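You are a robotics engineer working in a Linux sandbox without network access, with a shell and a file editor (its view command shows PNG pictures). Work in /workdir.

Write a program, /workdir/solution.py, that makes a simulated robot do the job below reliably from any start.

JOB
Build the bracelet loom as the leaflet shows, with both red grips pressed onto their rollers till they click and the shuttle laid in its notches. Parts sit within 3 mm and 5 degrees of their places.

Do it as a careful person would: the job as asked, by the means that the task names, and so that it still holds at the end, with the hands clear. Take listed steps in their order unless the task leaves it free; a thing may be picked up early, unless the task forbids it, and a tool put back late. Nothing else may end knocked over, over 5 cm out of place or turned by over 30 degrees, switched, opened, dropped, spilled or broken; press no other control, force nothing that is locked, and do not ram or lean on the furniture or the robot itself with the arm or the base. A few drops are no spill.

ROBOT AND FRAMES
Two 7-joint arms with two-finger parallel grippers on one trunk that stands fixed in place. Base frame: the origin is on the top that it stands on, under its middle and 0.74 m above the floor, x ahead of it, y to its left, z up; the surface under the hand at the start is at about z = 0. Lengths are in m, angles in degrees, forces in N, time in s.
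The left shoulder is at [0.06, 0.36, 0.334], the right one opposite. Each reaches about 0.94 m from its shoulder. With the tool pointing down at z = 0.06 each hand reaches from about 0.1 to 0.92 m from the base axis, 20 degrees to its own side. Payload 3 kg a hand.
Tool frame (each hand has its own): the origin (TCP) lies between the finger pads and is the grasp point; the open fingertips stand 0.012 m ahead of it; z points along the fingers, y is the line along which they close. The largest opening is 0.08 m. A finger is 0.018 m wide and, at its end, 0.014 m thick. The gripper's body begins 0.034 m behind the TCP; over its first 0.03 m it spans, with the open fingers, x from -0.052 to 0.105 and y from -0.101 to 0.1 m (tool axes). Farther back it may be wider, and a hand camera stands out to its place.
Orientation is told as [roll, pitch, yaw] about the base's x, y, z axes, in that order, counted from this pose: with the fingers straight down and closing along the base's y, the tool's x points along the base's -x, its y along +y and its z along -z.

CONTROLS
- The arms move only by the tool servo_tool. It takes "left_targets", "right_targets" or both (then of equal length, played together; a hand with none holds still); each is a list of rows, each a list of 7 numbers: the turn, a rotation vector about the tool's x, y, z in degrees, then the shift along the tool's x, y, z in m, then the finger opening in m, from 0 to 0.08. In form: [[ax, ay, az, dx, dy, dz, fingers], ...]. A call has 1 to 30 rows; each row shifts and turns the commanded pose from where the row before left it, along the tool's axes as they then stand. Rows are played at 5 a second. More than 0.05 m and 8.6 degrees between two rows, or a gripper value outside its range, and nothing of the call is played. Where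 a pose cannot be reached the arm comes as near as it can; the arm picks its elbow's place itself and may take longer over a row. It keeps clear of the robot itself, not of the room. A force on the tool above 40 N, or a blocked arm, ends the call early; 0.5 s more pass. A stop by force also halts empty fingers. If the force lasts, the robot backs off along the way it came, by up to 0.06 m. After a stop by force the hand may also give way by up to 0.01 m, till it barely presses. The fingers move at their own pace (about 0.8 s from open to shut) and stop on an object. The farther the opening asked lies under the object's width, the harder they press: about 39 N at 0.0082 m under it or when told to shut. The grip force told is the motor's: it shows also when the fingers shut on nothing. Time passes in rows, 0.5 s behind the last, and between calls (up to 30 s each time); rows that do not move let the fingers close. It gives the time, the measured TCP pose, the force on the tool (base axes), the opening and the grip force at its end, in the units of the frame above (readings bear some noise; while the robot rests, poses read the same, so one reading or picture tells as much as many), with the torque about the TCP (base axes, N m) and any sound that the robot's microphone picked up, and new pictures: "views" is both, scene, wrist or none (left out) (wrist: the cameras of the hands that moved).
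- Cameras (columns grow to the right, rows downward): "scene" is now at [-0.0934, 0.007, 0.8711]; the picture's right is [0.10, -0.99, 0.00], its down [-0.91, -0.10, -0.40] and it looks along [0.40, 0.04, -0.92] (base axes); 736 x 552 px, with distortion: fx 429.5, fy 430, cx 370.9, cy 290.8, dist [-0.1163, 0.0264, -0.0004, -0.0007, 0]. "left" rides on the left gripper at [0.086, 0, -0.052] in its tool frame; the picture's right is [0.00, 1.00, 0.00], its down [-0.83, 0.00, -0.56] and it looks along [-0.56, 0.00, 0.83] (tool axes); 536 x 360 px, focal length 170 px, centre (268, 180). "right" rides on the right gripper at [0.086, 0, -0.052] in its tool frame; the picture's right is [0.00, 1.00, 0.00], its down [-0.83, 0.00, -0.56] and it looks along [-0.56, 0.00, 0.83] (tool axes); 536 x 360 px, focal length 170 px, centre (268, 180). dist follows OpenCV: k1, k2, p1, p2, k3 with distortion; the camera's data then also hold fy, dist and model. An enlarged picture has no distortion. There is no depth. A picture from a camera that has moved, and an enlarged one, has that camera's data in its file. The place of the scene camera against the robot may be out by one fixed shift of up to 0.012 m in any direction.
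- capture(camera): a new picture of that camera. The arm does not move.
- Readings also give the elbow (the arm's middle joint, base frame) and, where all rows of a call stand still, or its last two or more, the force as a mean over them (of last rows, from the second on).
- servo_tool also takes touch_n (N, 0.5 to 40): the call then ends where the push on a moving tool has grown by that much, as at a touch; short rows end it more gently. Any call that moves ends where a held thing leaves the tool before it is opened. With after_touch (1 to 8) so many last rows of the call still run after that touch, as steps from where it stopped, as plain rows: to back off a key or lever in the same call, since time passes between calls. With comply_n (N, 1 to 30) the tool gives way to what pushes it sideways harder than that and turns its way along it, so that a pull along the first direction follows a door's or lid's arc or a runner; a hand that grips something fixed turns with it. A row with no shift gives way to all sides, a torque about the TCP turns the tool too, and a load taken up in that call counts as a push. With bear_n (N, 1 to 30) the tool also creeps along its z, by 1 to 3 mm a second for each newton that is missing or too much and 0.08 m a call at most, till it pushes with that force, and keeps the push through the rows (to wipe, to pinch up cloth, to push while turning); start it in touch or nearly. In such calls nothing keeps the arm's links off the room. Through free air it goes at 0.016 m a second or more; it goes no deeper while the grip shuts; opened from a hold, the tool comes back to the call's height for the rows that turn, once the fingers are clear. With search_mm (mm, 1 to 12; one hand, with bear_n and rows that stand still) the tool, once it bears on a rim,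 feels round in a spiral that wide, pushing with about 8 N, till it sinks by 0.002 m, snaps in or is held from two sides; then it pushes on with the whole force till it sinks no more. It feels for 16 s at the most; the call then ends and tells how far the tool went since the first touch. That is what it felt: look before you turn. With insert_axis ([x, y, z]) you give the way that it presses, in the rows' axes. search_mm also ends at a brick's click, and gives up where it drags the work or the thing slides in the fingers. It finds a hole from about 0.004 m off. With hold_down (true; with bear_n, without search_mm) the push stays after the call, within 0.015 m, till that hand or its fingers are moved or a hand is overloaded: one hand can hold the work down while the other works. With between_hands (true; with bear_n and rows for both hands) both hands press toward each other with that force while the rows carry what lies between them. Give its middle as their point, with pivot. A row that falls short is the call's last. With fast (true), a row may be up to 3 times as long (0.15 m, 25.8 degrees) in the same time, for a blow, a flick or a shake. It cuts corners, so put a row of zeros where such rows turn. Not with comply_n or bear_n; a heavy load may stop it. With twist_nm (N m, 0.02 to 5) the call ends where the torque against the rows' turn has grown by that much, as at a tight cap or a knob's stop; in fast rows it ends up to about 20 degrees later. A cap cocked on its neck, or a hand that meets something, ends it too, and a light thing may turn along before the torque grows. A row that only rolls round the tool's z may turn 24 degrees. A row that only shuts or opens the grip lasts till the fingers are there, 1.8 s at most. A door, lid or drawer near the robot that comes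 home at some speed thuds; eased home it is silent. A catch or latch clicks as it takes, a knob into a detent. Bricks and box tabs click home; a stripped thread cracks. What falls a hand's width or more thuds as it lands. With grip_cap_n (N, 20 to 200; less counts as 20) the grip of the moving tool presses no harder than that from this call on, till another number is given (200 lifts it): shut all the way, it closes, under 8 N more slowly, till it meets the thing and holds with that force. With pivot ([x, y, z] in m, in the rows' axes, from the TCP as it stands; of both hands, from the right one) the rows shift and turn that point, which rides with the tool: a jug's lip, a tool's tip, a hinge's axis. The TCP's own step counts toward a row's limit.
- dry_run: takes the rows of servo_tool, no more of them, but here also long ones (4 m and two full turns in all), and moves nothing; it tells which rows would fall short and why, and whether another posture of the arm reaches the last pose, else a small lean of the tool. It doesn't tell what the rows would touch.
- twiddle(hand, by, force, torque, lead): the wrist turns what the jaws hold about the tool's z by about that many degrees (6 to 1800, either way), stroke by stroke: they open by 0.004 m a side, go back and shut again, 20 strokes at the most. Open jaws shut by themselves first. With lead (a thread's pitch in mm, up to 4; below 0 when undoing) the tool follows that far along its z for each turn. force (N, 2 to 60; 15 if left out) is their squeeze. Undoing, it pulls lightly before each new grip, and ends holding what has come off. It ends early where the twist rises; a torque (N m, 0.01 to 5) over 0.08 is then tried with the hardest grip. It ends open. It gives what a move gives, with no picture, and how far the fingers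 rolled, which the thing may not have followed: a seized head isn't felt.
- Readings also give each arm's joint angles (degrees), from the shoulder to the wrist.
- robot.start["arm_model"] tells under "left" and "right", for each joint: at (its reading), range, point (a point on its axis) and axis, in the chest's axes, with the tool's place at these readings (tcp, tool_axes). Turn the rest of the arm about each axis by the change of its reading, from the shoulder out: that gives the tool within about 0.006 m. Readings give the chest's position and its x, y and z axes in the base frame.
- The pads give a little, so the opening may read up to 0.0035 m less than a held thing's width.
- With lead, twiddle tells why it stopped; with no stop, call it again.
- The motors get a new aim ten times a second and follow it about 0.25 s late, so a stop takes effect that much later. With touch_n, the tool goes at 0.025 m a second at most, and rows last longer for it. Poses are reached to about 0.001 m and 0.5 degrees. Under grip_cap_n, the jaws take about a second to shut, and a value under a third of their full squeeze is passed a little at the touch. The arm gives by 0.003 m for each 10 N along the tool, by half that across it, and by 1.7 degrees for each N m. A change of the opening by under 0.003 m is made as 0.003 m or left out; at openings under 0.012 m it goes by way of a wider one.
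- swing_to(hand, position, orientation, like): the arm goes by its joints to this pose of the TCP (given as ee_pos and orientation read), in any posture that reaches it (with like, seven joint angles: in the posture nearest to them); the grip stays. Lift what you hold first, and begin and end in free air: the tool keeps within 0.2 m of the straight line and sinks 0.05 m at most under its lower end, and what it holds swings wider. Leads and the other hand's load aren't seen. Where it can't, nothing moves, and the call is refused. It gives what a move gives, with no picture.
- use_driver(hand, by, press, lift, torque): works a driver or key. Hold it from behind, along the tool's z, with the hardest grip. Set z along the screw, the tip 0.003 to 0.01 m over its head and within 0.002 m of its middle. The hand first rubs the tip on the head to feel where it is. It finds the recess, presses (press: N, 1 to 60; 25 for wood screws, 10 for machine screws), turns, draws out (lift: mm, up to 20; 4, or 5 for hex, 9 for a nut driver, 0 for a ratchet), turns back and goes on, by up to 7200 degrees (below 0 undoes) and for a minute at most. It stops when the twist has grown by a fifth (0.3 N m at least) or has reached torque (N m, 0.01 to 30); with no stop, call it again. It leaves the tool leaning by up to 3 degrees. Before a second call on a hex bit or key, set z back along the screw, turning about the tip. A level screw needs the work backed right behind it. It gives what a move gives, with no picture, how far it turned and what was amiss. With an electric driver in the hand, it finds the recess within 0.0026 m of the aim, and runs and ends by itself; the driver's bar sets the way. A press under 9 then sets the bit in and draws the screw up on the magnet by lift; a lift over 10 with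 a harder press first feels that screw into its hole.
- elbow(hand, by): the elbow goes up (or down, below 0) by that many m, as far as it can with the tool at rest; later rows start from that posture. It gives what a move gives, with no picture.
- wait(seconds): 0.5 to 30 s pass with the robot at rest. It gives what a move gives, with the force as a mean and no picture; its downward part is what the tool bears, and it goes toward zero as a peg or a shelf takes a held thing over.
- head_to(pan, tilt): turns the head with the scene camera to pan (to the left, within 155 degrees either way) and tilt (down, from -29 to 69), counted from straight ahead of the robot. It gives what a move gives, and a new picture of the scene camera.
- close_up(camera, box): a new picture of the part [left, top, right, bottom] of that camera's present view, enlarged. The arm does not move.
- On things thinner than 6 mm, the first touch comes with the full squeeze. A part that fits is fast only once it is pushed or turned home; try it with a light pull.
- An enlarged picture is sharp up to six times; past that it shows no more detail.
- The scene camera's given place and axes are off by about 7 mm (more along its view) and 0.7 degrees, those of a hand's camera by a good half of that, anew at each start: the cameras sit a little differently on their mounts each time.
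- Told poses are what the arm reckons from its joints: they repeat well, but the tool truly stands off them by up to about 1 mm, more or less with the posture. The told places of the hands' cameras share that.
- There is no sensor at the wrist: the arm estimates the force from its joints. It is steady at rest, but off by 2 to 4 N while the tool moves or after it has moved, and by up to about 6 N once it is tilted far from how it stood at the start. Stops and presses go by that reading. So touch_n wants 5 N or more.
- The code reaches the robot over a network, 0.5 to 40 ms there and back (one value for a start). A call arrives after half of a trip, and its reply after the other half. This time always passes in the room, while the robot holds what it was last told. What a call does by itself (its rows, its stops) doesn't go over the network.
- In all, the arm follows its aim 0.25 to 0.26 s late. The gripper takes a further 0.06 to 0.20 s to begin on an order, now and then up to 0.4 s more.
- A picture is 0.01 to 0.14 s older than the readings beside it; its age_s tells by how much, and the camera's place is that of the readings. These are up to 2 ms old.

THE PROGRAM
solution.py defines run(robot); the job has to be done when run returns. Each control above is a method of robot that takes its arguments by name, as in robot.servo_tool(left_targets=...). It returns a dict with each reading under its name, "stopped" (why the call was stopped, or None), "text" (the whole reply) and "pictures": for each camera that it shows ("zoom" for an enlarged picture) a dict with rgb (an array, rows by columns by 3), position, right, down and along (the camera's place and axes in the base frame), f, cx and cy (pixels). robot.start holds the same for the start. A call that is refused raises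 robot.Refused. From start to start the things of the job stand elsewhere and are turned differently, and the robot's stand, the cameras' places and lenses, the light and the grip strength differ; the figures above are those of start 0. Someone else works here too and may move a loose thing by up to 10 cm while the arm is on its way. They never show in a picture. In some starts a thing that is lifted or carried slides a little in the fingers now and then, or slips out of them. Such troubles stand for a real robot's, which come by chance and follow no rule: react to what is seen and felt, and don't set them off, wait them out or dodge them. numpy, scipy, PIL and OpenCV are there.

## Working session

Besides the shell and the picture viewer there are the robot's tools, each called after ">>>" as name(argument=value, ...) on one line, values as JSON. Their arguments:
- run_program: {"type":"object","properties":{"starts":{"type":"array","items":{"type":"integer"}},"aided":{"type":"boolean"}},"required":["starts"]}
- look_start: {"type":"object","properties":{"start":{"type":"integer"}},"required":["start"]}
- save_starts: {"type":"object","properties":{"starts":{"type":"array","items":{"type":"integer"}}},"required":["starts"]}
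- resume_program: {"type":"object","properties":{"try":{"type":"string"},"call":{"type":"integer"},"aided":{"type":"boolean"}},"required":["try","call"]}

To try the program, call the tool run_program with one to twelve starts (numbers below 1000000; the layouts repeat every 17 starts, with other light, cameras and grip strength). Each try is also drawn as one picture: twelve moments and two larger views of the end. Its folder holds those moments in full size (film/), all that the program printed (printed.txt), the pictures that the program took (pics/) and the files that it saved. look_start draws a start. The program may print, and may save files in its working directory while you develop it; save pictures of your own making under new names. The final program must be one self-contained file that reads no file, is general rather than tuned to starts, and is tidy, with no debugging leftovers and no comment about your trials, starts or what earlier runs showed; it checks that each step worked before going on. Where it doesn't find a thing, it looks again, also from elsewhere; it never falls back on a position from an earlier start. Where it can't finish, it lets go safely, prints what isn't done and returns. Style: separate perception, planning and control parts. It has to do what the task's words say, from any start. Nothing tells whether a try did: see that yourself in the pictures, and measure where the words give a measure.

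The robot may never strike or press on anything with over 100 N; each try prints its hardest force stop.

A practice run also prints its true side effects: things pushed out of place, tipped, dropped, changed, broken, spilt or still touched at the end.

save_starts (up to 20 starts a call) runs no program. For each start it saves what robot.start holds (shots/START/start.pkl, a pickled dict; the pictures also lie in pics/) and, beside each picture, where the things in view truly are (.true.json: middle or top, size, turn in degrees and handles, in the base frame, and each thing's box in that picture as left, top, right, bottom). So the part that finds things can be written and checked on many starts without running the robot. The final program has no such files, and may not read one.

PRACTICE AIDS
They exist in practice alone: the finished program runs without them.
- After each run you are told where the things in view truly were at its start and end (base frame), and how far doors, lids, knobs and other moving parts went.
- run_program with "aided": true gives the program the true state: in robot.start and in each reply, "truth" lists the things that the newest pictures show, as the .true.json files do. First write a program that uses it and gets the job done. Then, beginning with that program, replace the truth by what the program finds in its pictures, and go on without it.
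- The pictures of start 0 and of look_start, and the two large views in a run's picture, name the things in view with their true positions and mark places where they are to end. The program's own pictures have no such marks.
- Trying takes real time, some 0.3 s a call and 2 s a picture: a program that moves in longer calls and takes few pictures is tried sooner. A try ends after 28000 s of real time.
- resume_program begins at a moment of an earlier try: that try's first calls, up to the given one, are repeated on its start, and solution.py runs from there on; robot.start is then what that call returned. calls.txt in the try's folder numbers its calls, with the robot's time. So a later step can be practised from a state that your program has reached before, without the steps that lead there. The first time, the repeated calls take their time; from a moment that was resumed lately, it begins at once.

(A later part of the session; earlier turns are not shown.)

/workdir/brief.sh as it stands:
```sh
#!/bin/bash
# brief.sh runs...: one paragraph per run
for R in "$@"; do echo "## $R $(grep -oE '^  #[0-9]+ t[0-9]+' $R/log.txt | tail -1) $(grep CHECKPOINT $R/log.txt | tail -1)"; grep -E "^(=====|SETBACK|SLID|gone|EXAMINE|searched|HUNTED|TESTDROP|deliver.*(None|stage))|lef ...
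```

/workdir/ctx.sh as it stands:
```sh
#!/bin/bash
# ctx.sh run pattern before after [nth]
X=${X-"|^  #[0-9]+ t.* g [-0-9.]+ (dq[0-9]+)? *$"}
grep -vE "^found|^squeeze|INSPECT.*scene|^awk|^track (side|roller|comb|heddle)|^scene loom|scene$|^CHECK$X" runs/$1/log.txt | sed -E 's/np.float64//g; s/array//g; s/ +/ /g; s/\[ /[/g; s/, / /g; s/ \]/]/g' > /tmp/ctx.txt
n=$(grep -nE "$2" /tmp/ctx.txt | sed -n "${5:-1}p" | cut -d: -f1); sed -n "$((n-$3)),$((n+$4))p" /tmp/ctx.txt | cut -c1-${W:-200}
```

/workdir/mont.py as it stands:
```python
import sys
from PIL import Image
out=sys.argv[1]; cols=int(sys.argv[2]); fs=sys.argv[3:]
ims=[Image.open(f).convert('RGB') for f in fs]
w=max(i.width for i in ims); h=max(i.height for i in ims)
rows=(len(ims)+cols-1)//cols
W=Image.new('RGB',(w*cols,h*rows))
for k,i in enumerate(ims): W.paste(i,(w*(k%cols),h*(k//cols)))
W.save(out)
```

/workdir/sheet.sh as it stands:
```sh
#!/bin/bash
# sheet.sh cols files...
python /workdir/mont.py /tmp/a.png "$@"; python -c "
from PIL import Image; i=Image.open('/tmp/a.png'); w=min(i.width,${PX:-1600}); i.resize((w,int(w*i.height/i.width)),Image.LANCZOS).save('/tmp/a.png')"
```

>>> run_program(starts=[141,142,143,144,145,146,147,148,149,150,151,152], aided=true)

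```text
start 141: the program ran to its end; ended at 778 s after 559 calls; force stops 0; side effects: none; picture: runs/048_start141/film.png
truly, at the start (base frame, m): loom base middle [0.369, 0.035, 0.011], turned -78.0 degrees; loom side middle [0.41, 0.343, 0.04], turned -97.0 degrees; warp roller middle [0.421, -0.325, 0.013], turned -87.0 degrees; warp comb middle [0.368, -0.221, 0.022], turned -86.0 degrees; loom side middle [0.475, 0.335, 0.04], turned -97.0 degrees; warp roller middle [0.406, -0.421, 0.013], turned -86.0 degrees; warp comb middle [0.418, -0.218, 0.022], turned -86.0 degrees; heddle middle [0.473, -0.214, 0.042], turned -86.0 degrees; shuttle middle [0.189, 0.043, 0.009], turned 32.0 degrees; roller grip middle [0.167, -0.203, 0.011], turned -143.0 degrees; roller grip middle [0.213, -0.312, 0.011], turned -16.0 degrees; leaflet middle [0.626, 0.046, 0.133], turned -89.0 degrees; parts rest middle [0.42, -0.218, 0.009], turned -86.0 degrees; parts rest middle [0.442, 0.339, 0.014], turned -97.0 degrees
truly, at the end (base frame, m): loom base middle [0.371, 0.036, 0.011], turned -79.0 degrees; loom side middle [0.327, 0.028, 0.044], turned -79.0 degrees; warp roller middle [0.345, 0.138, 0.057], turned -79.0 degrees; warp comb middle [0.384, -0.028, 0.074], turned -169.0 degrees; loom side middle [0.416, 0.045, 0.044], turned -79.0 degrees; warp roller middle [0.384, -0.068, 0.057], turned -79.0 degrees; warp comb middle [0.36, 0.1, 0.074], turned -169.0 degrees; heddle middle [0.369, 0.054, 0.066], turned -169.0 degrees; shuttle middle [0.376, 0.012, 0.074], turned 11.0 degrees; roller grip middle [0.29, 0.128, 0.057], turned 101.0 degrees; roller grip middle [0.328, -0.078, 0.057], turned -79.0 degrees; parts rest middle [0.442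, 0.339, 0.014], turned -97.0 degrees
The loom is built.

start 142: the program ran to its end; ended at 1032 s after 670 calls; force stops 0; side effects: none; picture: runs/048_start142/film.png
truly, at the start (base frame, m): loom base middle [0.261, 0.014, 0.011], turned 10.0 degrees; loom side middle [0.365, 0.332, 0.04], turned -81.0 degrees; warp roller middle [0.39, -0.317, 0.013], turned -74.0 degrees; warp comb middle [0.349, -0.197, 0.022], turned -88.0 degrees; loom side middle [0.429, 0.343, 0.04], turned -81.0 degrees; warp roller middle [0.338, -0.408, 0.013], turned -66.0 degrees; warp comb middle [0.399, -0.194, 0.022], turned -88.0 degrees; heddle middle [0.454, -0.192, 0.042], turned -88.0 degrees; shuttle middle [0.165, 0.231, 0.009], turned -114.0 degrees; roller grip middle [0.171, -0.12, 0.011], turned 16.0 degrees; roller grip middle [0.264, -0.195, 0.011], turned 121.0 degrees; leaflet middle [0.607, 0.112, 0.133], turned -95.0 degrees; parts rest middle [0.402, -0.194, 0.009], turned -88.0 degrees; parts rest middle [0.397, 0.338, 0.014], turned -81.0 degrees
truly, at the end (base frame, m): loom base middle [0.304, 0.01, 0.011], turned -13.0 degrees; loom side middle [0.294, -0.034, 0.044], turned 167.0 degrees; warp roller middle [0.203, 0.041, 0.057], turned 167.0 degrees; warp comb middle [0.24, 0.024, 0.074], turned -103.0 degrees; loom side middle [0.314, 0.054, 0.044], turned 167.0 degrees; warp roller middle [0.408, -0.006, 0.057], turned 167.0 degrees; warp comb middle [0.367, -0.004, 0.074], turned -103.0 degrees; heddle middle [0.321, 0.006, 0.066], turned -103.0 degrees; shuttle middle [0.28, 0.016, 0.074], turned -102.0 degrees; roller grip middle [0.215, 0.096, 0.057], turned -13.0 degrees; roller grip middle [0.42, 0.05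, 0.057], turned 167.0 degrees; parts rest middle [0.396, 0.337, 0.014], turned -81.0 degrees
The loom is built.

start 143: the program ran to its end; ended at 913 s after 624 calls; force stops 0; side effects: none; picture: runs/048_start143/film.png
truly, at the start (base frame, m): loom base middle [0.296, 0.09, 0.011], turned -83.0 degrees; loom side middle [0.372, 0.388, 0.04], turned -70.0 degrees; warp roller middle [0.318, -0.333, 0.013], turned -96.0 degrees; warp comb middle [0.39, -0.209, 0.022], turned -113.0 degrees; loom side middle [0.433, 0.411, 0.04], turned -70.0 degrees; warp roller middle [0.368, -0.382, 0.013], turned -90.0 degrees; warp comb middle [0.436, -0.228, 0.022], turned -113.0 degrees; heddle middle [0.486, -0.25, 0.042], turned -113.0 degrees; shuttle middle [0.219, 0.328, 0.009], turned 178.0 degrees; roller grip middle [0.442, -0.029, 0.011], turned 6.0 degrees; roller grip middle [0.251, -0.469, 0.011], turned 146.0 degrees; leaflet middle [0.615, 0.062, 0.133], turned -88.0 degrees; parts rest middle [0.438, -0.229, 0.009], turned -113.0 degrees; parts rest middle [0.403, 0.4, 0.014], turned -70.0 degrees
truly, at the end (base frame, m): loom base middle [0.293, 0.09, 0.011], turned -82.0 degrees; loom side middle [0.338, 0.096, 0.044], turned 98.0 degrees; warp roller middle [0.315, -0.013, 0.057], turned 98.0 degrees; warp comb middle [0.302, 0.026, 0.074], turned 8.0 degrees; loom side middle [0.249, 0.084, 0.044], turned 98.0 degrees; warp roller middle [0.286, 0.195, 0.057], turned 97.0 degrees; warp comb middle [0.284, 0.155, 0.074], turned 8.0 degrees; heddle middle [0.296, 0.073, 0.066], turned 8.0 degrees; shuttle middle [0.288, 0.114, 0.074], turned -172.0 degrees; roller grip middle [0.342, 0.203, 0.057], turned 97.0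 degrees; roller grip middle [0.37, -0.005, 0.057], turned -82.0 degrees; parts rest middle [0.402, 0.399, 0.014], turned -70.0 degrees
The loom is built.

start 144: the program ran to its end; ended at 868 s after 594 calls; force stops 0; side effects: none; picture: runs/048_start144/film.png
truly, at the start (base frame, m): loom base middle [0.255, -0.031, 0.011], turned -62.0 degrees; loom side middle [0.386, 0.271, 0.04], turned -81.0 degrees; warp roller middle [0.413, -0.42, 0.013], turned -94.0 degrees; warp comb middle [0.33, -0.321, 0.022], turned -93.0 degrees; loom side middle [0.45, 0.282, 0.04], turned -81.0 degrees; warp roller middle [0.233, -0.409, 0.013], turned -102.0 degrees; warp comb middle [0.38, -0.323, 0.022], turned -93.0 degrees; heddle middle [0.434, -0.326, 0.042], turned -93.0 degrees; shuttle middle [0.246, 0.268, 0.009], turned -67.0 degrees; roller grip middle [0.44, -0.198, 0.011], turned 39.0 degrees; roller grip middle [0.382, -0.602, 0.011], turned 166.0 degrees; leaflet middle [0.611, -0.041, 0.133], turned -90.0 degrees; parts rest middle [0.382, -0.323, 0.009], turned -93.0 degrees; parts rest middle [0.418, 0.277, 0.014], turned -81.0 degrees
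truly, at the end (base frame, m): loom base middle [0.255, -0.031, 0.011], turned -62.0 degrees; loom side middle [0.295, -0.01, 0.044], turned 118.0 degrees; warp roller middle [0.31, -0.12, 0.057], turned 118.0 degrees; warp comb middle [0.285, -0.088, 0.074], turned -152.0 degrees; loom side middle [0.215, -0.052, 0.044], turned 118.0 degrees; warp roller middle [0.212, 0.066, 0.057], turned 118.0 degrees; warp comb middle [0.224, 0.027, 0.074], turned -152.0 degrees; heddle middle [0.263, -0.046, 0.066], turned -152.0 degrees; shuttle middle [0.243, -0.008, 0.074], turned -152.0 degrees; roller grip middle [0.262, 0.092, 0.057], turned 118.0 degrees; roller grip middle [0.36, -0.093, 0.057], turned -62.0 degrees; parts rest middle [0.382, -0.323, 0.009], turned -93.0 degrees; parts rest middle [0.418, 0.277, 0.014], turned -81.0 degrees
The loom is built.

start 145: the program ran to its end; ended at 899 s after 641 calls; force stops 0; side effects: none; picture: runs/048_start145/film.png
truly, at the start (base frame, m): loom base middle [0.21, -0.017, 0.011], turned 53.0 degrees; loom side middle [0.245, 0.312, 0.04], turned -87.0 degrees; warp roller middle [0.251, -0.38, 0.013], turned -89.0 degrees; warp comb middle [0.293, -0.26, 0.022], turned -72.0 degrees; loom side middle [0.31, 0.315, 0.04], turned -87.0 degrees; warp roller middle [0.439, -0.362, 0.013], turned -71.0 degrees; warp comb middle [0.341, -0.245, 0.022], turned -72.0 degrees; heddle middle [0.393, -0.228, 0.042], turned -72.0 degrees; shuttle middle [0.149, 0.237, 0.009], turned 76.0 degrees; roller grip middle [0.165, -0.301, 0.011], turned 163.0 degrees; roller grip middle [0.36, -0.499, 0.011], turned -10.0 degrees; leaflet middle [0.55, -0.037, 0.133], turned -91.0 degrees; parts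 rest middle [0.343, -0.244, 0.009], turned -72.0 degrees
truly, at the end (base frame, m): loom base middle [0.246, -0.036, 0.011], turned 54.0 degrees; loom side middle [0.209, -0.009, 0.044], turned 54.0 degrees; warp roller middle [0.19, -0.125, 0.057], turned 53.0 degrees; warp comb middle [0.284, 0.016, 0.074], turned -36.0 degrees; loom side middle [0.282, -0.063, 0.044], turned 54.0 degrees; warp roller middle [0.314, 0.044, 0.057], turned 54.0 degrees; warp comb middle [0.207, -0.089, 0.074], turned 143.0 degrees; heddle middle [0.236, -0.051, 0.066], turned -36.0 degrees; shuttle middle [0.261, -0.015, 0.074], turned 143.0 degrees; roller grip middle [0.359, 0.011, 0.057], turned -126.0 degrees; roller grip middle [0.235, -0.159, 0.057], turned 53.0 degrees; parts rest middle [0.277, 0.313, 0.014], turned -87.0 degrees
The loom is built.

start 146: the program ran to its end; ended at 1832 s after 934 calls; force stops 0; side effects: none; picture: runs/048_start146/film.png
truly, at the start (base frame, m): loom base middle [0.222, -0.03, 0.011], turned 19.0 degrees; loom side middle [0.352, 0.233, 0.04], turned -98.0 degrees; warp roller middle [0.239, -0.307, 0.013], turned -96.0 degrees; warp comb middle [0.424, -0.225, 0.022], turned -116.0 degrees; loom side middle [0.416, 0.225, 0.04], turned -98.0 degrees; warp roller middle [0.272, -0.406, 0.013], turned -112.0 degrees; warp comb middle [0.469, -0.247, 0.022], turned -116.0 degrees; heddle middle [0.518, -0.271, 0.042], turned -116.0 degrees; shuttle middle [0.251, 0.308, 0.009], turned -102.0 degrees; roller grip middle [0.436, -0.087, 0.011], turned 58.0 degrees; roller grip middle [0.36, -0.553, 0.011], turned -114.0 degrees; leaflet middle [0.613, 0.066, 0.133], turned -92.0 degrees; parts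 rest middle [0.471, -0.248, 0.009], turned -116.0 degrees; parts rest middle [0.384, 0.229, 0.014], turned -98.0 degrees
truly, at the end (base frame, m): loom base middle [0.258, -0.047, 0.011], turned 39.0 degrees; loom side middle [0.23, -0.012, 0.044], turned 39.0 degrees; warp roller middle [0.181, -0.119, 0.057], turned 39.0 degrees; warp comb middle [0.208, -0.088, 0.074], turned -51.0 degrees; loom side middle [0.287, -0.083, 0.044], turned 39.0 degrees; warp roller middle [0.345, 0.012, 0.057], turned 39.0 degrees; warp comb middle [0.31, -0.007, 0.074], turned -51.0 degrees; heddle middle [0.244, -0.058, 0.066], turned -51.0 degrees; shuttle middle [0.288, 0.173, 0.01], turned -113.0 degrees; roller grip middle [0.216, -0.163, 0.057], turned -141.0 degrees; roller grip middle [0.38, -0.032, 0.057], turned 39.0 degrees
Not done: the shuttle is not fitted

start 147: the program ran to its end; ended at 799 s after 569 calls; force stops 0; side effects: none; picture: runs/048_start147/film.png
truly, at the start (base frame, m): loom base middle [0.325, 0.01, 0.011], turned 144.0 degrees; loom side middle [0.367, 0.366, 0.04], turned -102.0 degrees; warp roller middle [0.372, -0.325, 0.013], turned -99.0 degrees; warp comb middle [0.33, -0.218, 0.022], turned -91.0 degrees; loom side middle [0.431, 0.353, 0.04], turned -102.0 degrees; warp roller middle [0.32, -0.431, 0.013], turned -124.0 degrees; warp comb middle [0.38, -0.219, 0.022], turned -91.0 degrees; heddle middle [0.435, -0.22, 0.042], turned -91.0 degrees; shuttle middle [0.315, 0.183, 0.009], turned -4.0 degrees; roller grip middle [0.227, -0.326, 0.011], turned -165.0 degrees; roller grip middle [0.24, -0.199, 0.011], turned -48.0 degrees; leaflet middle [0.609, -0.055, 0.133], turned -91.0 degrees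; parts rest middle [0.399, 0.36, 0.014], turned -102.0 degrees; parts rest middle [0.383, -0.219, 0.009], turned -91.0 degrees
truly, at the end (base frame, m): loom base middle [0.325, 0.01, 0.011], turned 144.0 degrees; loom side middle [0.299, -0.027, 0.044], turned -36.0 degrees; warp roller middle [0.406, -0.059, 0.057], turned -36.0 degrees; warp comb middle [0.273, 0.047, 0.074], turned -126.0 degrees; loom side middle [0.352, 0.045, 0.044], turned -36.0 degrees; warp roller middle [0.236, 0.065, 0.057], turned -36.0 degrees; warp comb middle [0.378, -0.029, 0.074], turned -126.0 degrees; heddle middle [0.311, 0.02, 0.066], turned -126.0 degrees; shuttle middle [0.346, -0.005, 0.074], turned 54.0 degrees; roller grip middle [0.373, -0.104, 0.057], turned -36.0 degrees; roller grip middle [0.203, 0.019, 0.057], turned 144.0 degrees; parts rest middle [0.399, 0.36, 0.014], turned -102.0 degrees
The loom is built.

start 148: the program ran to its end; ended at 1026 s after 704 calls; force stops 0; side effects: none; picture: runs/048_start148/film.png
truly, at the start (base frame, m): loom base middle [0.201, -0.113, 0.011], turned -179.0 degrees; loom side middle [0.378, 0.152, 0.04], turned -87.0 degrees; warp roller middle [0.446, -0.524, 0.013], turned -76.0 degrees; warp comb middle [0.248, -0.436, 0.022], turned -71.0 degrees; loom side middle [0.442, 0.156, 0.04], turned -87.0 degrees; warp roller middle [0.293, -0.61, 0.013], turned -97.0 degrees; warp comb middle [0.296, -0.42, 0.022], turned -71.0 degrees; heddle middle [0.348, -0.402, 0.042], turned -71.0 degrees; shuttle middle [0.25, 0.267, 0.009], turned -16.0 degrees; roller grip middle [0.206, -0.251, 0.011], turned 71.0 degrees; roller grip middle [0.406, -0.156, 0.011], turned -34.0 degrees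; leaflet middle [0.617, -0.134, 0.133], turned -86.0 degrees; parts rest middle [0.41, 0.154, 0.014], turned -87.0 degrees; parts rest middle [0.298, -0.419, 0.009], turned -71.0 degrees
truly, at the end (base frame, m): loom base middle [0.239, -0.117, 0.011], turned -159.0 degrees; loom side middle [0.255, -0.159, 0.044], turned -160.0 degrees; warp roller middle [0.138, -0.147, 0.057], turned -159.0 degrees; warp comb middle [0.3, -0.094, 0.074], turned 110.0 degrees; loom side middle [0.223, -0.075, 0.044], turned -159.0 degrees; warp roller middle [0.334, -0.073, 0.057], turned -159.0 degrees; warp comb middle [0.178, -0.14, 0.074], turned -69.0 degrees; heddle middle [0.256, -0.11, 0.066], turned 110.0 degrees; shuttle middle [0.215, -0.125, 0.074], turned 110.0 degrees; roller grip middle [0.314, -0.02, 0.057], turned 21.0 degrees; roller grip middle [0.118, -0.094, 0.057], turned 21.0 degrees; parts rest middle [0.298, -0.419, 0.009], turned -71.0 degrees
The loom is built.

start 149: the program ran to its end; ended at 804 s after 564 calls; force stops 0; side effects: none; picture: runs/048_start149/film.png
truly, at the start (base frame, m): loom base middle [0.367, -0.028, 0.011], turned -125.0 degrees; loom side middle [0.346, 0.294, 0.04], turned -66.0 degrees; warp roller middle [0.363, -0.382, 0.013], turned -86.0 degrees; warp comb middle [0.306, -0.279, 0.022], turned -91.0 degrees; loom side middle [0.405, 0.321, 0.04], turned -66.0 degrees; warp roller middle [0.327, -0.532, 0.013], turned -100.0 degrees; warp comb middle [0.356, -0.28, 0.022], turned -91.0 degrees; heddle middle [0.411, -0.281, 0.042], turned -91.0 degrees; shuttle middle [0.087, 0.109, 0.009], turned -110.0 degrees; roller grip middle [0.236, -0.435, 0.011], turned 157.0 degrees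; roller grip middle [0.157, -0.167, 0.011], turned -28.0 degrees; leaflet middle [0.617, -0.006, 0.133], turned -91.0 degrees; parts rest middle [0.358, -0.28, 0.009], turned -91.0 degrees; parts rest middle [0.376, 0.307, 0.014], turned -66.0 degrees
truly, at the end (base frame, m): loom base middle [0.367, -0.028, 0.011], turned -125.0 degrees; loom side middle [0.404, -0.054, 0.044], turned -125.0 degrees; warp roller middle [0.421, 0.062, 0.057], turned -125.0 degrees; warp comb middle [0.404, 0.025, 0.074], turned -35.0 degrees; loom side middle [0.33, -0.002, 0.044], turned -125.0 degrees; warp roller middle [0.301, -0.11, 0.057], turned -125.0 degrees; warp comb middle [0.329, -0.082, 0.074], turned 145.0 degrees; heddle middle [0.377, -0.014, 0.066], turned -35.0 degrees; shuttle middle [0.352, -0.049, 0.074], turned -35.0 degrees; roller grip middle [0.254, -0.077, 0.057], turned -125.0 degrees; roller grip middle [0.375, 0.095, 0.057], turned -125.0 degrees; parts rest middle [0.375, 0.307, 0.014], turned -65.0 degrees; parts rest middle [0.358, -0.28, 0.009], turned -91.0 degrees
The loom is built.

start 150: the program ran to its end; ended at 995 s after 694 calls; force stops 0; side effects: none; picture: runs/048_start150/film.png
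truly, at the start (base frame, m): loom base middle [0.293, 0.056, 0.011], turned -89.0 degrees; loom side middle [0.275, 0.373, 0.04], turned -62.0 degrees; warp roller middle [0.317, -0.324, 0.013], turned -76.0 degrees; warp comb middle [0.265, -0.19, 0.022], turned -95.0 degrees; loom side middle [0.332, 0.403, 0.04], turned -62.0 degrees; warp roller middle [0.425, -0.384, 0.013], turned -93.0 degrees; warp comb middle [0.315, -0.194, 0.022], turned -95.0 degrees; heddle middle [0.37, -0.199, 0.042], turned -95.0 degrees; shuttle middle [0.098, 0.115, 0.009], turned -54.0 degrees; roller grip middle [0.404, -0.093, 0.011], turned 97.0 degrees; roller grip middle [0.21, -0.282, 0.011], turned -46.0 degrees; leaflet middle [0.554, 0.065, 0.133], turned -94.0 degrees; parts rest middle [0.304, 0.388, 0.014], turned -62.0 degrees; parts rest middle [0.318, -0.194, 0.009], turned -95.0 degrees
truly, at the end (base frame, m): loom base middle [0.293, 0.056, 0.011], turned -89.0 degrees; loom side middle [0.339, 0.056, 0.044], turned 91.0 degrees; warp roller middle [0.302, -0.05, 0.057], turned 91.0 degrees; warp comb middle [0.295, -0.009, 0.074], turned 1.0 degrees; loom side middle [0.249, 0.055, 0.044], turned 91.0 degrees; warp roller middle [0.299, 0.161, 0.057], turned 91.0 degrees; warp comb middle [0.292, 0.121, 0.074], turned 1.0 degrees; heddle middle [0.294, 0.038, 0.066], turned -179.0 degrees; shuttle middle [0.293, 0.081, 0.074], turned 1.0 degrees; roller grip middle [0.359, -0.049, 0.057], turned -89.0 degrees; roller grip middle [0.356, 0.162, 0.057], turned 91.0 degrees; parts rest middle [0.303, 0.388, 0.014], turned -62.0 degrees
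The loom is built.

start 151: the program ran to its end; ended at 728 s after 537 calls; force stops 0; side effects: none; picture: runs/048_start151/film.png
truly, at the start (base frame, m): loom base middle [0.288, -0.049, 0.011], turned -15.0 degrees; loom side middle [0.36, 0.303, 0.04], turned -80.0 degrees; warp roller middle [0.484, -0.389, 0.013], turned -68.0 degrees; warp comb middle [0.381, -0.264, 0.022], turned -90.0 degrees; loom side middle [0.424, 0.314, 0.04], turned -80.0 degrees; warp roller middle [0.299, -0.515, 0.013], turned -98.0 degrees; warp comb middle [0.431, -0.264, 0.022], turned -90.0 degrees; heddle middle [0.486, -0.264, 0.042], turned -90.0 degrees; shuttle middle [0.261, 0.224, 0.009], turned -108.0 degrees; roller grip middle [0.208, -0.275, 0.011], turned 77.0 degrees; roller grip middle [0.286, -0.253, 0.011], turned -47.0 degrees; leaflet middle [0.622, -0.036, 0.133], turned -90.0 degrees; parts rest middle [0.434, -0.264, 0.009], turned -90.0 degrees; parts rest middle [0.392, 0.308, 0.014], turned -80.0 degrees
truly, at the end (base frame, m): loom base middle [0.288, -0.049, 0.011], turned -15.0 degrees; loom side middle [0.3, -0.006, 0.044], turned 165.0 degrees; warp roller middle [0.189, -0.014, 0.057], turned 165.0 degrees; warp comb middle [0.352, -0.066, 0.074], turned -105.0 degrees; loom side middle [0.277, -0.093, 0.044], turned 165.0 degrees; warp roller middle [0.392, -0.069, 0.057], turned 165.0 degrees; warp comb middle [0.226, -0.032, 0.074], turned -105.0 degrees; heddle middle [0.306, -0.053, 0.066], turned 75.0 degrees; shuttle middle [0.265, -0.043, 0.074], turned 75.0 degrees; roller grip middle [0.204, 0.04, 0.057], turned -15.0 degrees; roller grip middle [0.407, -0.015, 0.057], turned 165.0 degrees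; parts rest middle [0.392, 0.308, 0.014], turned -80.0 degrees; parts rest middle [0.434, -0.264, 0.009], turned -90.0 degrees
The loom is built.

start 152: the program ran to its end; ended at 775 s after 554 calls; force stops 0; side effects: none; picture: runs/048_start152/film.png
truly, at the start (base frame, m): loom base middle [0.374, 0.055, 0.011], turned -65.0 degrees; loom side middle [0.402, 0.383, 0.04], turned -67.0 degrees; warp roller middle [0.276, -0.325, 0.013], turned -87.0 degrees; warp comb middle [0.329, -0.181, 0.022], turned -95.0 degrees; loom side middle [0.462, 0.408, 0.04], turned -67.0 degrees; warp roller middle [0.265, -0.398, 0.013], turned -75.0 degrees; warp comb middle [0.378, -0.185, 0.022], turned -95.0 degrees; heddle middle [0.433, -0.19, 0.042], turned -95.0 degrees; shuttle middle [0.304, 0.406, 0.009], turned 94.0 degrees; roller grip middle [0.24, -0.222, 0.011], turned -26.0 degrees; roller grip middle [0.186, 0.059, 0.011], turned 147.0 degrees; leaflet middle [0.61, 0.019, 0.133], turned -91.0 degrees; parts rest middle [0.381, -0.186, 0.009], turned -95.0 degrees; parts rest middle [0.432, 0.396, 0.014], turned -67.0 degrees
truly, at the end (base frame, m): loom base middle [0.374, 0.054, 0.011], turned -65.0 degrees; loom side middle [0.333, 0.035, 0.044], turned -65.0 degrees; warp roller middle [0.411, -0.044, 0.057], turned -66.0 degrees; warp comb middle [0.346, 0.113, 0.074], turned -155.0 degrees; loom side middle [0.415, 0.073, 0.044], turned -65.0 degrees; warp roller middle [0.323, 0.147, 0.057], turned -65.0 degrees; warp comb middle [0.401, -0.005, 0.074], turned -155.0 degrees; heddle middle [0.366, 0.07, 0.066], turned 25.0 degrees; shuttle middle [0.384, 0.031, 0.074], turned 25.0 degrees; roller grip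 middle [0.272, 0.123, 0.057], turned -65.0 degrees; roller grip middle [0.36, -0.067, 0.057], turned -66.0 degrees; parts rest middle [0.432, 0.396, 0.014], turned -67.0 degrees
The loom is built.
```

```bash
cd /workdir; W=100 ./brief.sh runs/048_*; X="" W=200 ./ctx.sh 048_start146 "===== shuttle" 1 80
```

```text
## runs/048_start141   #559 t778 CHECKPOINT 545 cpu 173
back side L 0.1;front side L 0.2;R roller R 0.2;L roller R 0.9;R grip L 7.1 lean 35;squeeze R grip 1.2;L grip R 8.7 lean 45;squeeze L grip 1.0;R comb R 2.0;L comb L 2.4;heddle R 0.2;shuttle R 1.1;
## runs/048_start142   #670 t1032 CHECKPOINT 656 cpu 335
front side L 0.2;back side L 1.3 lean 15;slide;R roller R 0.6;L roller R 2.3 lean 15;L grip L 6.9 lean 45;! L grip does not go in ;slide;squeeze R grip 1.7;L grip R 8.3 lean 35;DROP#365;HUNTED grip 4 0.71 [0.9 0.4 0.5] z0.011 tilt0;L grip L 7.3 lean 55;squeeze L grip 0.8;L comb R 2.2;R comb L 2.2;heddle L 0.5;SLID;drag shuttle R 9.9 25 [99. 11. 0.];HUNTED shuttle 4 0.8 [-0.6 -0.1 0.4] z0.009 tilt0;shuttle R 2.2;
## runs/048_start143   #624 t912 CHECKPOINT 610 cpu 181
HUNTED grip 2 0.66 [-0.3 -0.9 0.5] z0.011 tilt0;back side L 0.7;front side L 1.3 lean 15;searched -1.81;L roller L 1.0;R roller R 1.9;L grip R 6.0 lean 55;squeeze L grip 1.2;R grip L 9.7;stage;R grip L 5.8 lean 45;squeeze R grip 1.4;L comb R 1.9;R comb R 2.3;heddle R 0.2;shuttle R 4.0;SLID;letgo;HUNTED shuttle 4 0.83 [0.5 0.2 0.4] z0.009 tilt0;shuttle R 1.9;
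## runs/048_start144   #594 t868 CHECKPOINT 580 cpu 219
HUNTED roller 2 0.66 [ 0.7 -0.3 0. ] z0.013 tilt90;front side L 0.4;back side L 0.5;L roller R 2.9;R roller R 12.4 lean 15;stage;R roller R 0.4;L grip R 5.7 lean 45;squeeze L grip 1.4;R grip L 8.8 lean 35;squeeze R grip 1.9;L comb L 2.3;R comb R 3.1;heddle R 0.2;shuttle R 1.4;
## runs/048_start145   #641 t899 CHECKPOINT 627 cpu 216
clear grip L True;stage;front side R 0.6;back side R 3.2 lean 15;slide;R roller R 2.6;L roller L 3.8 lean 15;R grip L 0.4;squeeze R grip 1.1;L grip R 6.4 lean 55;squeeze L grip 2.5;R comb L 2.2;EXAMINE R roller 0.82 [ 0.63 0.06 -0.01 9.92 0.08 -0.04];L comb L 2.6;heddle R 0.8 lean 15;shuttle R 10.4 lean 15;stage;shuttle L 0.9;
## runs/048_start146   #934 t1831 CHECKPOINT 929 cpu 1075
front side L 0.3;back side R 0.5;slide;L roller L 1.2;R roller R 3.3 lean 15;R grip R 5.8 lean 45;EXAMINE R roller 0.8 [-0.97 0.16 -0.17 10.89 -0.12 0.09];squeeze R grip 0.9;L grip L 7.1 lean 45;! R hand was stopped: out of reach ;squeeze L grip 3.3;R comb R 2.2;L comb L 2.2;heddle R 0.8 lean 15;shuttle R 6.4;DROP#550;HUNTED shuttle 4 0.82 [-0.1 -0.1 -0.2] z0.01 tilt45;drag shuttle R 6.4 0 [ -9. -39. 0.];HUNTED shuttle 4 0.83 [-0.3 -0.4 -0. ] z0.01 tilt45;drag shuttle R 6.4 0 [ 3. 25. 0.];HUNTED shuttle 4 0.8 [-0.5 -0.2 0.3] z0.01 tilt45;drag shuttle R 6.8 0 [ 8. -24. 0.];HUNTED shuttle 4 0.82 [ 0.2 -0.4 0.4] z0.01 tilt45;drag shuttle R 6.8 0 [-13. 21. 0.];HUNTED shuttle 4 0.77 [-0.8 0. 1.1] z0.01 tilt45;drag shuttle L 6.7 25 [-13. -21. 0.];HUNTED shuttle 4 0.79 [0. 0.2 1. ] z0.01 tilt45;drag shuttle R 6.8 0 [-13. -22. 0.];HUNTED shuttle 4 0.83 [-0.3 0.1 0.4] z0.01 tilt45;drag shuttle R 6.0 0 [12. 22. 0.];HUNTED shuttle 4 0.81 [-0.7 0.3 0.7] z0.01 tilt45;drag shuttle L 6.7 25 [ 0. -50. 0.];HUNTED shuttle 4 0.81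 [-0.2 0.5 -0.1] z0.01 tilt45;drag shuttle R 6.5 0 [ 4. 25. 0.];HUNTED shuttle 4 0.82 [-0.1 0.1 0.3] z0.01 tilt45;drag shuttle R 6.2 0 [ 8. -24. 0.];HUNTED shuttle 4 0.82 [-0.4 -0.5 0.3] z0.01 tilt45;drag shuttle L 6.7 25 [ 1. -25. 0.];HUNTED shuttle 4 0.79 [-0.6 -0.2 0.3] z0.01 tilt45;drag shuttle R 8.8 0 [ 7. 24. 0.];HUNTED shuttle 4 0.81 [-0. -0.2 0.2] z0.01 tilt45;drag shuttle R 8.8 25 [-11. -39. 0.];HUNTED shuttle 4 0.83 [ 0.2 -0. -0.2] z0.01 tilt45;drag shuttle L 9.6 25 [-10. -39. 0.];HUNTED shuttle 4 0.81 [-0.4 -0.5 0.1] z0.01 tilt45;drag shuttle L 8.7 25 [-24. 6. 0.];
## runs/048_start147   #569 t799 CHECKPOINT 555 cpu 174
back side L 0.1;front side R 1.2 lean 15;R roller L 1.2;L roller R 2.1 lean 15;R grip L 7.4 lean 35;squeeze R grip 0.9;L grip R 10.0 lean 55;squeeze L grip 1.4;gone shuttle;HUNTED shuttle 4 0.7 [-0.1 0.9 0.4] z0.009 tilt0;L comb L 2.1;R comb R 2.2;heddle R 0.2;shuttle L 0.9;
## runs/048_start148   #704 t1026 CHECKPOINT 690 cpu 289
HUNTED comb 2 0.66 [-0.5 0.2 0. ] z0.022 tilt0;clear grip R True;stage;front side L 0.3;back side L 0.4;slide;L roller R 1.0;R roller R 5.5;stage;R roller L 2.2 lean 15;R grip L 4.6;! L hand was stopped: out of reach ;squeeze L grip 1.1;R grip R 11.8 lean 55;stage;R grip L 2.5;squeeze R grip 6.5;L comb R 6.7 lean 30;EXAMINE L roller 0.87 [ 0.5 -0.14 -0.37 -13.14 -0.12 0.04];R comb L 6.9;heddle R 2.1 lean 15;shuttle R 5.6;EXAMINE L roller 0.89 [ 0.55 -0.26 -0.37 -14.6 -0.19 0.25];
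## runs/048_start149   #564 t803 CHECKPOINT 550 cpu 181
HUNTED grip 2 0.67 [ 0.1 -0.5 0.5] z0.011 tilt0;front side L 0.2;back side R 0.5;R roller R 1.1;L roller R 3.6;R grip R 7.7 lean 55;squeeze R grip 1.1;L grip R 10.0 lean 35;squeeze L grip 1.5;L comb L 2.2;R comb L 2.6;heddle R 0.1;shuttle R 2.9;
## runs/048_start150   #694 t995 CHECKPOINT 680 cpu 215
HUNTED shuttle 4 0.77 [-0.1 0. 0.4] z0.009 tilt0;clear grip R True;stage;front side R 3.0;back side R 3.3 lean 15;R roller R 0.3;L roller L 0.7;L grip R 9.5 lean 35;stage;L grip R 0.4;squeeze L grip 1.3;R grip L 14.3 lean 35;stage;R grip L 1.1;squeeze R grip 1.4;L comb L 2.2;R comb L 2.8;heddle R 0.3;shuttle R 8.4 lean 15;! shuttle is not where it was ;HUNTED shuttle 4 0.84 [0.3 0.5 0.4] z0.009 tilt0;shuttle R 5.0;
## runs/048_start151   #537 t728 CHECKPOINT 523 cpu 172
back side L 0.2;front side R 0.6;L roller R 2.4 lean 15;R roller R 2.8;L grip R 6.1 lean 35;squeeze L grip 0.8;R grip R 6.0 lean 45;squeeze R grip 2.8;L comb R 2.0;R comb R 2.3;heddle R 0.8 lean 15;shuttle R 1.2;
## runs/048_start152   #554 t774 CHECKPOINT 540 cpu 185
back side L 0.1;front side L 0.2;R roller L 0.8;L roller L 2.9 lean 15;R grip L 7.3 lean 35;squeeze R grip 1.0;L grip R 10.1 lean 55;squeeze L grip 1.0;L comb L 2.1;R comb R 2.2;heddle R 0.2;shuttle R 3.1;
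scene seats 0.94 0.94 0.86 0.67 0.81 0.81 0.88 0.91 0.91
===== shuttle right 6.4 lean 0
 #534 t742.6 servo_tool right 2 [0.4186 -0.4362 0.4132] [0.0 0.0 32.9] F [1.4 -0.2 -1.5] M [0.01 0.1 0.06] g 0.0435 
 #535 t743.5 servo_tool right 2 [0.4186 -0.4362 0.4132] [0.0 0.0 32.9] F [1.3 -0.2 -1.4] M [0.01 0.09 0.07] g 0.0435 
 #536 t746.7 swing_to right 0 [0.2742 0.111 0.1916] [5.9 1.0 -145.3] F [1.8 -1.5 -2.6] M [0.07 0.15 0.15] g 0.0435 dq2 
 #537 t748.5 swing_to right 0 [0.2385 0.2468 0.0857] [0.0 0.0 -101.4] F [1.6 -3.2 -0.6] M [0.35 0.15 0.11] g 0.0435 dq3 
 #539 view 182 right
confirm shuttle 0.79 [1.43 -0.49 0. 0. 0. -0.23]
 #540 t750.9 servo_tool right 4 [0.2389 0.2487 0.0508] [0.0 0.0 -101.5] F [2.7 -3.4 -0.8] M [0.36 0.21 0.14] g 0.0435 
 #541 view 183 right
confirm shuttle 0.89 [-0.08 -0.21 0. 0. 0. -0.44]
 #542 t752.1 servo_tool right 3 [0.2391 0.2489 0.0487] [0.0 0.0 -102.0] F [0.5 -1.5 -0.6] M [0.01 0.09 0.24] g 0.0435 
 #543 t754.0 servo_tool right 2 {'touch_n': 7} [0.239 0.2486 0.0157] [0.0 0.0 -102.0] F [-0.3 -1.2 1.6] M [0.08 -0.04 0.21] g 0.0435 
 #544 t755.1 servo_tool right 3 [0.2391 0.2485 0.0159] [0.0 0.0 -102.0] F [-0.4 -1.1 1.6] M [0.07 -0.05 0.21] g 0.0435 
 #545 t756.4 servo_tool right 2 [0.2391 0.2485 0.0158] [0.0 0.0 -102.0] F [-0.3 -1.2 1.6] M [0.08 -0.04 0.21] g 0.0222 
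 #546 t757.3 servo_tool right 2 [0.2391 0.2485 0.0158] [0.0 0.0 -102.0] F [-0.3 -1.2 1.5] M [0.08 -0.04 0.21] g 0.0222 
 #547 t758.6 servo_tool right 1 {'touch_n': 14} [0.239 0.2482 0.0358] [-0.1 0.0 -102.0] F [2.2 0.1 -1.2] M [-0.06 0.26 0.01] g 0.0222 
 #548 t760.2 servo_tool right 5 [0.2386 0.2484 0.0853] [-0.1 0.0 -102.0] F [-0.2 -1.1 -2.1] M [-0.03 -0.05 0.1] g 0.0222 
 #549 view 184 right
track shuttle (0.85 ([0.42 0.02 -0.46 0.  0.24 -0.13])) (0.84 ([0.39 0.14 -0.42 0.71 0.41 -0.15])) (0.85 ([0.39 0.14 -0.42 0.7  0.41 -0.14]))
deliver shuttle right (0.8 'lean' 0 '')
 #550 t762.6 swing_to right 0 [0.2378 0.2338 0.1019] [-0.1 0.5 -113.3] F [0.5 0.9 -0.7] M [-0.15 0.09 0.06] g 0.0 dq92 STOP stopped (right hand): the held thing left the tool; the commanded pose is no
SETBACK the right arm was stopped: stopped (right hand): the held thing left the tool; the commanded pose is now the measured one 
 #552 t766.5 servo_tool right 2 {'touch_n': 14} [0.2376 0.2333 0.159] [-0.1 0.4 -113.2] F [0.9 0.3 -0.7] M [-0.05 0.09 0.06] g 0.0 
 #553 t768.7 swing_to right 0 [0.3587 -0.0198 0.3014] [6.0 6.4 161.4] F [1.4 -1.5 -2.3] M [-0.04 0.1 0.0] g 0.0 dq3 
 #554 t771.1 swing_to right 0 [0.4189 -0.4364 0.414] [-0.2 0.0 32.9] F [0.3 -1.1 -1.3] M [0.09 0.0 0.03] g 0.0 dq1 
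scene seats 0.94 0.94 0.87 0.65 0.81 0.82 0.88 0.91 0.91
 #557 t773.9 swing_to left 0 [0.2999 0.2483 0.2005] [0.0 20.1 -29.9] F [1.0 0.4 1.2] M [-0.08 0.05 -0.11] g 0.08 dq0 
 #559 view 187 left
 #560 t776.0 swing_to left 0 [0.3057 0.2676 0.2007] [0.0 20.1 0.0] F [0.2 0.4 1.3] M [-0.13 -0.06 -0.12] g 0.08 dq0 
 #562 view 188 left
 #563 t779.7 swing_to left 0 [0.4189 0.437 0.4139] [-0.2 0.0 -33.1] F [-0.2 -0.3 1.4] M [0.01 -0.07 -0.14] g 0.08 dq1 
 #564 t781.5 swing_to right 0 [0.3889 -0.0017 0.3279] [3.4 7.8 140.7] F [1.3 0.4 -1.8] M [-0.13 0.08 0.13] g 0.0 dq3 
 #565 t783.4 swing_to right 0 [0.2869 0.2785 0.2038] [0.0 -0.2 -149.9] F [1.8 -2.3 0.3] M [0.24 0.13 0.1] g 0.0 dq2 
 #567 view 189 right
 #568 t787.3 swing_to right 0 [0.2791 0.2474 0.2036] [-0.3 0.0 119.8] F [1.0 -1.6 -1.1] M [0.19 0.16 0.21] g 0.0 dq1 
 #570 view 190 right
 #571 t790.5 swing_to right 0 [0.3829 -0.0118 0.3276] [-4.1 6.9 85.4] F [1.9 -1.4 -2.5] M [0.01 0.27 0.11] g 0.0 dq1 
 #572 t792.5 swing_to right 0 [0.4184 -0.4366 0.4141] [-0.1 0.1 32.8] F [2.2 -2.1 0.3] M [0.2 0.08 0.18] g 0.0 dq1 
locate shuttle free 0.82 flat 0.38 0.0123
HUNTED shuttle 4 0.82 [279.11 277.14 10.15 -23.79 54.58 -124.26] [0.267 0.268 0.03] TRUEMISS [-0.1 -0.1 -0.2] z0.01 tilt45
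===== drag shuttle right 6.4 0 [-9. -39. 0.]
 #574 t823.3 swing_to right 0 [0.342 0.1336 0.19] [-3.5 8.1 107.3] F [1.0 0.3 -2.4] M [-0.07 0.09 0.11] g 0.0 dq1 
 #575 t825.1 swing_to right 0 [0.2916 0.3291 0.0841] [0.0 0.2 120.0] F [1.4 -1.2 -2.5] M [0.16 0.07 0.1] g 0.0 dq1 
 #576 t830.5 servo_tool right 24 {'touch_n': 7} [0.2917 0.3297 0.0142] [-0.1 0.2 120.0] F [1.3 -1.7 -0.4] M [0.13 0.16 0.28] g 0.0 
 #577 t833.0 servo_tool right 10 {'touch_n': 21} [0.2826 0.2904 0.0147] [-0.1 0.1 119.9] F [0.9 -0.7 -1.6] M [0.04 0.12 0.15] g 0.0 
 #578 t834.7 servo_tool right 6 [0.2831 0.2945 0.0886] [-0.1 0.1 119.9] F [2.0 1.0 -2.0] M [-0.16 0.2 -0.03] g 0.0 
 #579 t836.9 swing_to right 0 [0.3406 0.1075 0.1933] [-3.5 8.7 106.2] F [2.3 -1.3 -1.0] M [-0.03 0.23 0.12] g 0.0 dq1 
 #580 t839.2 swing_to right 0 [0.4184 -0.4365 0.414] [-0.3 -0.1 33.0] F [1.1 -1.9 -1.0] M [0.23 0.11 0.16] g 0.0 dq1 
scene seats 0.93 0.95 0.86 0.66 0.81 0.81 0.89 0.91 0.92
 #583 t842.1 swing_to left 0 [0.2938 0.2164 0.2009] [0.1 19.9 -60.0] F [-1.2 0.2 -0.5] M [-0.01 -0.1 -0.14] g 0.08 dq0 
 #585 view 194 left
 #586 t844.8 swing_to left 0 [0.3132 0.2489 0.2009] [-0.2 20.0 0.0] F [-0.8 -0.3 -0.9] M [0.08 -0.19 -0.03] g 0.08 dq0 
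 #588 view 195 left
 #589 t848.7 swing_to left 0 [0.4183 0.4361 0.4131] [0.0 -0.2 -32.8] F [-0.1 0.4 0.2] M [0.01 -0.04 -0.02] g 0.08 dq1 
 #590 t851.4 swing_to right 0 [0.3131 0.1285 0.2858] [5.4 2.0 -159.6] F [2.7 -0.6 -1.0] M [0.11 0.24 0.09] g 0.0 dq4 
 #591 t852.9 swing_to right 0 [0.2863 0.2683 0.2039] [0.1 0.0 -119.7] F [1.6 -2.3 0.2] M [0.22 0.13 0.18] g 0.0 dq1 
 #593 view 196 right
 #594 t857.5 swing_to right 0 [0.2862 0.2295 0.2036] [-0.2 0.0 120.2] F [1.5 -0.7 -1.0] M [-0.04 0.13 0.09] g 0.0 dq1 
 #596 view 197 right
 #597 t860.7 swing_to right 0 [0.3853 -0.0168 0.3279] [-3.8 6.8 85.5] F [2.0 -1.2 -0.8] M [0.03 0.26 -0.02] g 0.0 dq1 
 #598 t863.1 swing_to right 0 [0.419 -0.4356 0.4136] [0.1 0.0 33.0] F [0.6 0.0 -1.6] M [-0.07 0.02 0.09] g 0.0 dq1 
locate shuttle free 0.83 flat 0.34 0.0135
HUNTED shuttle 4 0.83 [286.27 257.37 10.05 65.48 -133.42 -58.73] [0.275 0.249 0.03] TRUEMISS [-0.3 -0.4 -0.] z0.01 tilt45
===== drag shuttle right 6.4 0 [3. 25. 0.]
 #600 t896.0 swing_to right 0 [0.3064 0.0688 0.1903] [3.9 4.5 175.2] F [1.6 -1.2 -1.5] M [0.16 0.03 0.11] g 0.0 dq4 
 #601 t898.3 swing_to right 0 [0.2775 0.1947 0.0847] [-0.1 0.0 -150.0] F [1.5 -0.5 -2.5] M [0.05 0.11 0.18] g 0.0 dq2 
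 #602 t903.6 servo_tool right 24 {'touch_n': 7} [0.2778 0.1958 0.0149] [-0.1 -0.1 -150.0] F [1.4 -3.3 -1.2] M [0.32 0.2 0.26] g 0.0 
 #603 t905.5 servo_tool right 7 {'touch_n': 21} [0.2807 0.2197 0.0147] [-0.1 -0.1 -150.0] F [1.0 -0.5 -1.5] M [0.05 -0.02 0.13] g 0.0 
 #604 t907.2 servo_tool right 6 [0.2804 0.2159 0.0885] [-0.1 -0.1 -150.1] F [0.1 0.9 -0.1] M [-0.07 -0.02 0.03] g 0.0 
 #605 t909.0 swing_to right 0 [0.308 0.086 0.1938] [4.3 4.3 175.5] F [1.0 -2.3 0.6] M [0.17 0.13 0.1] g 0.0 dq0 
 #606 t911.1 swing_to right 0 [0.4183 -0.4368 0.4141] [0.2 -0.1 33.0] F [2.7 -0.2 -2.2] M [0.08 0.29 0.09] g 0.0 dq2 
scene seats 0.93 0.94 0.86 0.65 0.8 0.8 0.88 0.91 0.91
 #609 t913.9 swing_to left 0 [0.2906 0.2194 0.2007] [0.0 20.1 -60.1] F [1.2 1.5 0.3] M [-0.2 0.04 0.07] g 0.08 dq0 
 #611 view 201 left
 #612 t916.5 swing_to left 0 [0.3096 0.2525 0.2005] [-0.2 20.2 0.2] F [-0.6 0.7 -0.3] M [-0.02 -0.21 -0.1] g 0.08 dq0 
 #614 view 202 left
 #615 t920.4 swing_to left 0 [0.4184 0.4365 0.414] [-0.1 0.0 -33.1] F [-0.6 -0.1 -0.1] M [0.03 -0.12 0.09] g 0.08 dq1 
 #616 t922.7 swing_to right 0 [0.3863 -0.0037 0.3274] [5.7 6.2 158.5] F [2.3 -1.6 -0.3] M [0.04 0.26 0.04] g 0.0 dq1 
 #617 t924.6 swing_to right 0 [0.2822 0.2725 0.2039] [0.1 -0.2 -120.0] F [0.7 -2.2 -2.3] M [0.2 0.03 0.09] g 0.0 dq3 
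 #619 view 203 right
 #620 t929.2 swing_to right 0 [0.2824 0.2339 0.2035] [-0.1 0.2 120.0] F [0.8 -1.5 -0.1] M [0.11 0.23 0.16] g 0.0 dq1 
```

```bash
cd /workdir; ls runs/048_start146 | head -50; ls runs/048_start146/*.jpg | tail -80 | head -5; PX=1400 ./sheet.sh 2 runs/048_start146/o187.jpg runs/048_start146/o188.jpg runs/048_start146/o189.jpg runs/048_start146/o186.jpg; wc -l dev/p*.py; grep -n "shuttle" dev/p1_*.py dev/p3*.py dev/p5*.py dev/p4*.py dev/p2*.py
```

```text
calls.txt
ck104.pkl
ck145.pkl
ck160.pkl
ck203.pkl
ck244.pkl
ck300.pkl
ck331.pkl
ck355.pkl
ck383.pkl
ck412.pkl
ck451.pkl
ck492.pkl
ck533.pkl
ck573.pkl
ck599.pkl
ck625.pkl
ck64.pkl
ck651.pkl
ck677.pkl
ck702.pkl
ck728.pkl
ck754.pkl
ck778.pkl
ck804.pkl
ck830.pkl
ck854.pkl
ck880.pkl
ck906.pkl
ck929.pkl
film
film.png
log.txt
o022.jpg
o024.jpg
o041.jpg
o042.jpg
o043.jpg
o044.jpg
o045.jpg
o046.jpg
o047.jpg
o048.jpg
o049.jpg
o050.jpg
o051.jpg
o054.jpg
o055.jpg
o056.jpg
o057.jpg
runs/048_start146/o161.jpg
runs/048_start146/o162.jpg
runs/048_start146/o163.jpg
runs/048_start146/o164.jpg
runs/048_start146/o165.jpg
   189 dev/p0_geometry.py
   220 dev/p1_models.py
   105 dev/p1b_robot.py
   499 dev/p2_perception.py
   292 dev/p2b_world.py
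   763 dev/p3_planning.py
   763 dev/p4_control.py
   279 dev/p5_job.py
  3110 total
dev/p1_models.py:81:def shuttle_shape():
dev/p1_models.py:169:# The shuttle's width is given as it is when squeezed, so that the fingers open little at its seat.
dev/p1_models.py:170:SHUTTLE = Kind("shuttle", shuttle_shape(), "pink",
dev/p1_models.py:212:    Seat("shuttle", SHUTTLE, across(SHUTTLE_CUT, 2.5), 7 * MM)]Traceback (most recent call last):
  File "/workdir/mont.py", line 4, in <module>
    ims=[Image.open(f).convert('RGB') for f in fs]
         ~~~~~~~~~~^^^
    fp = builtins.open(filename, "rb")
FileNotFoundError: [Errno 2] No such file or directory: 'runs/048_start146/o186.jpg'
```

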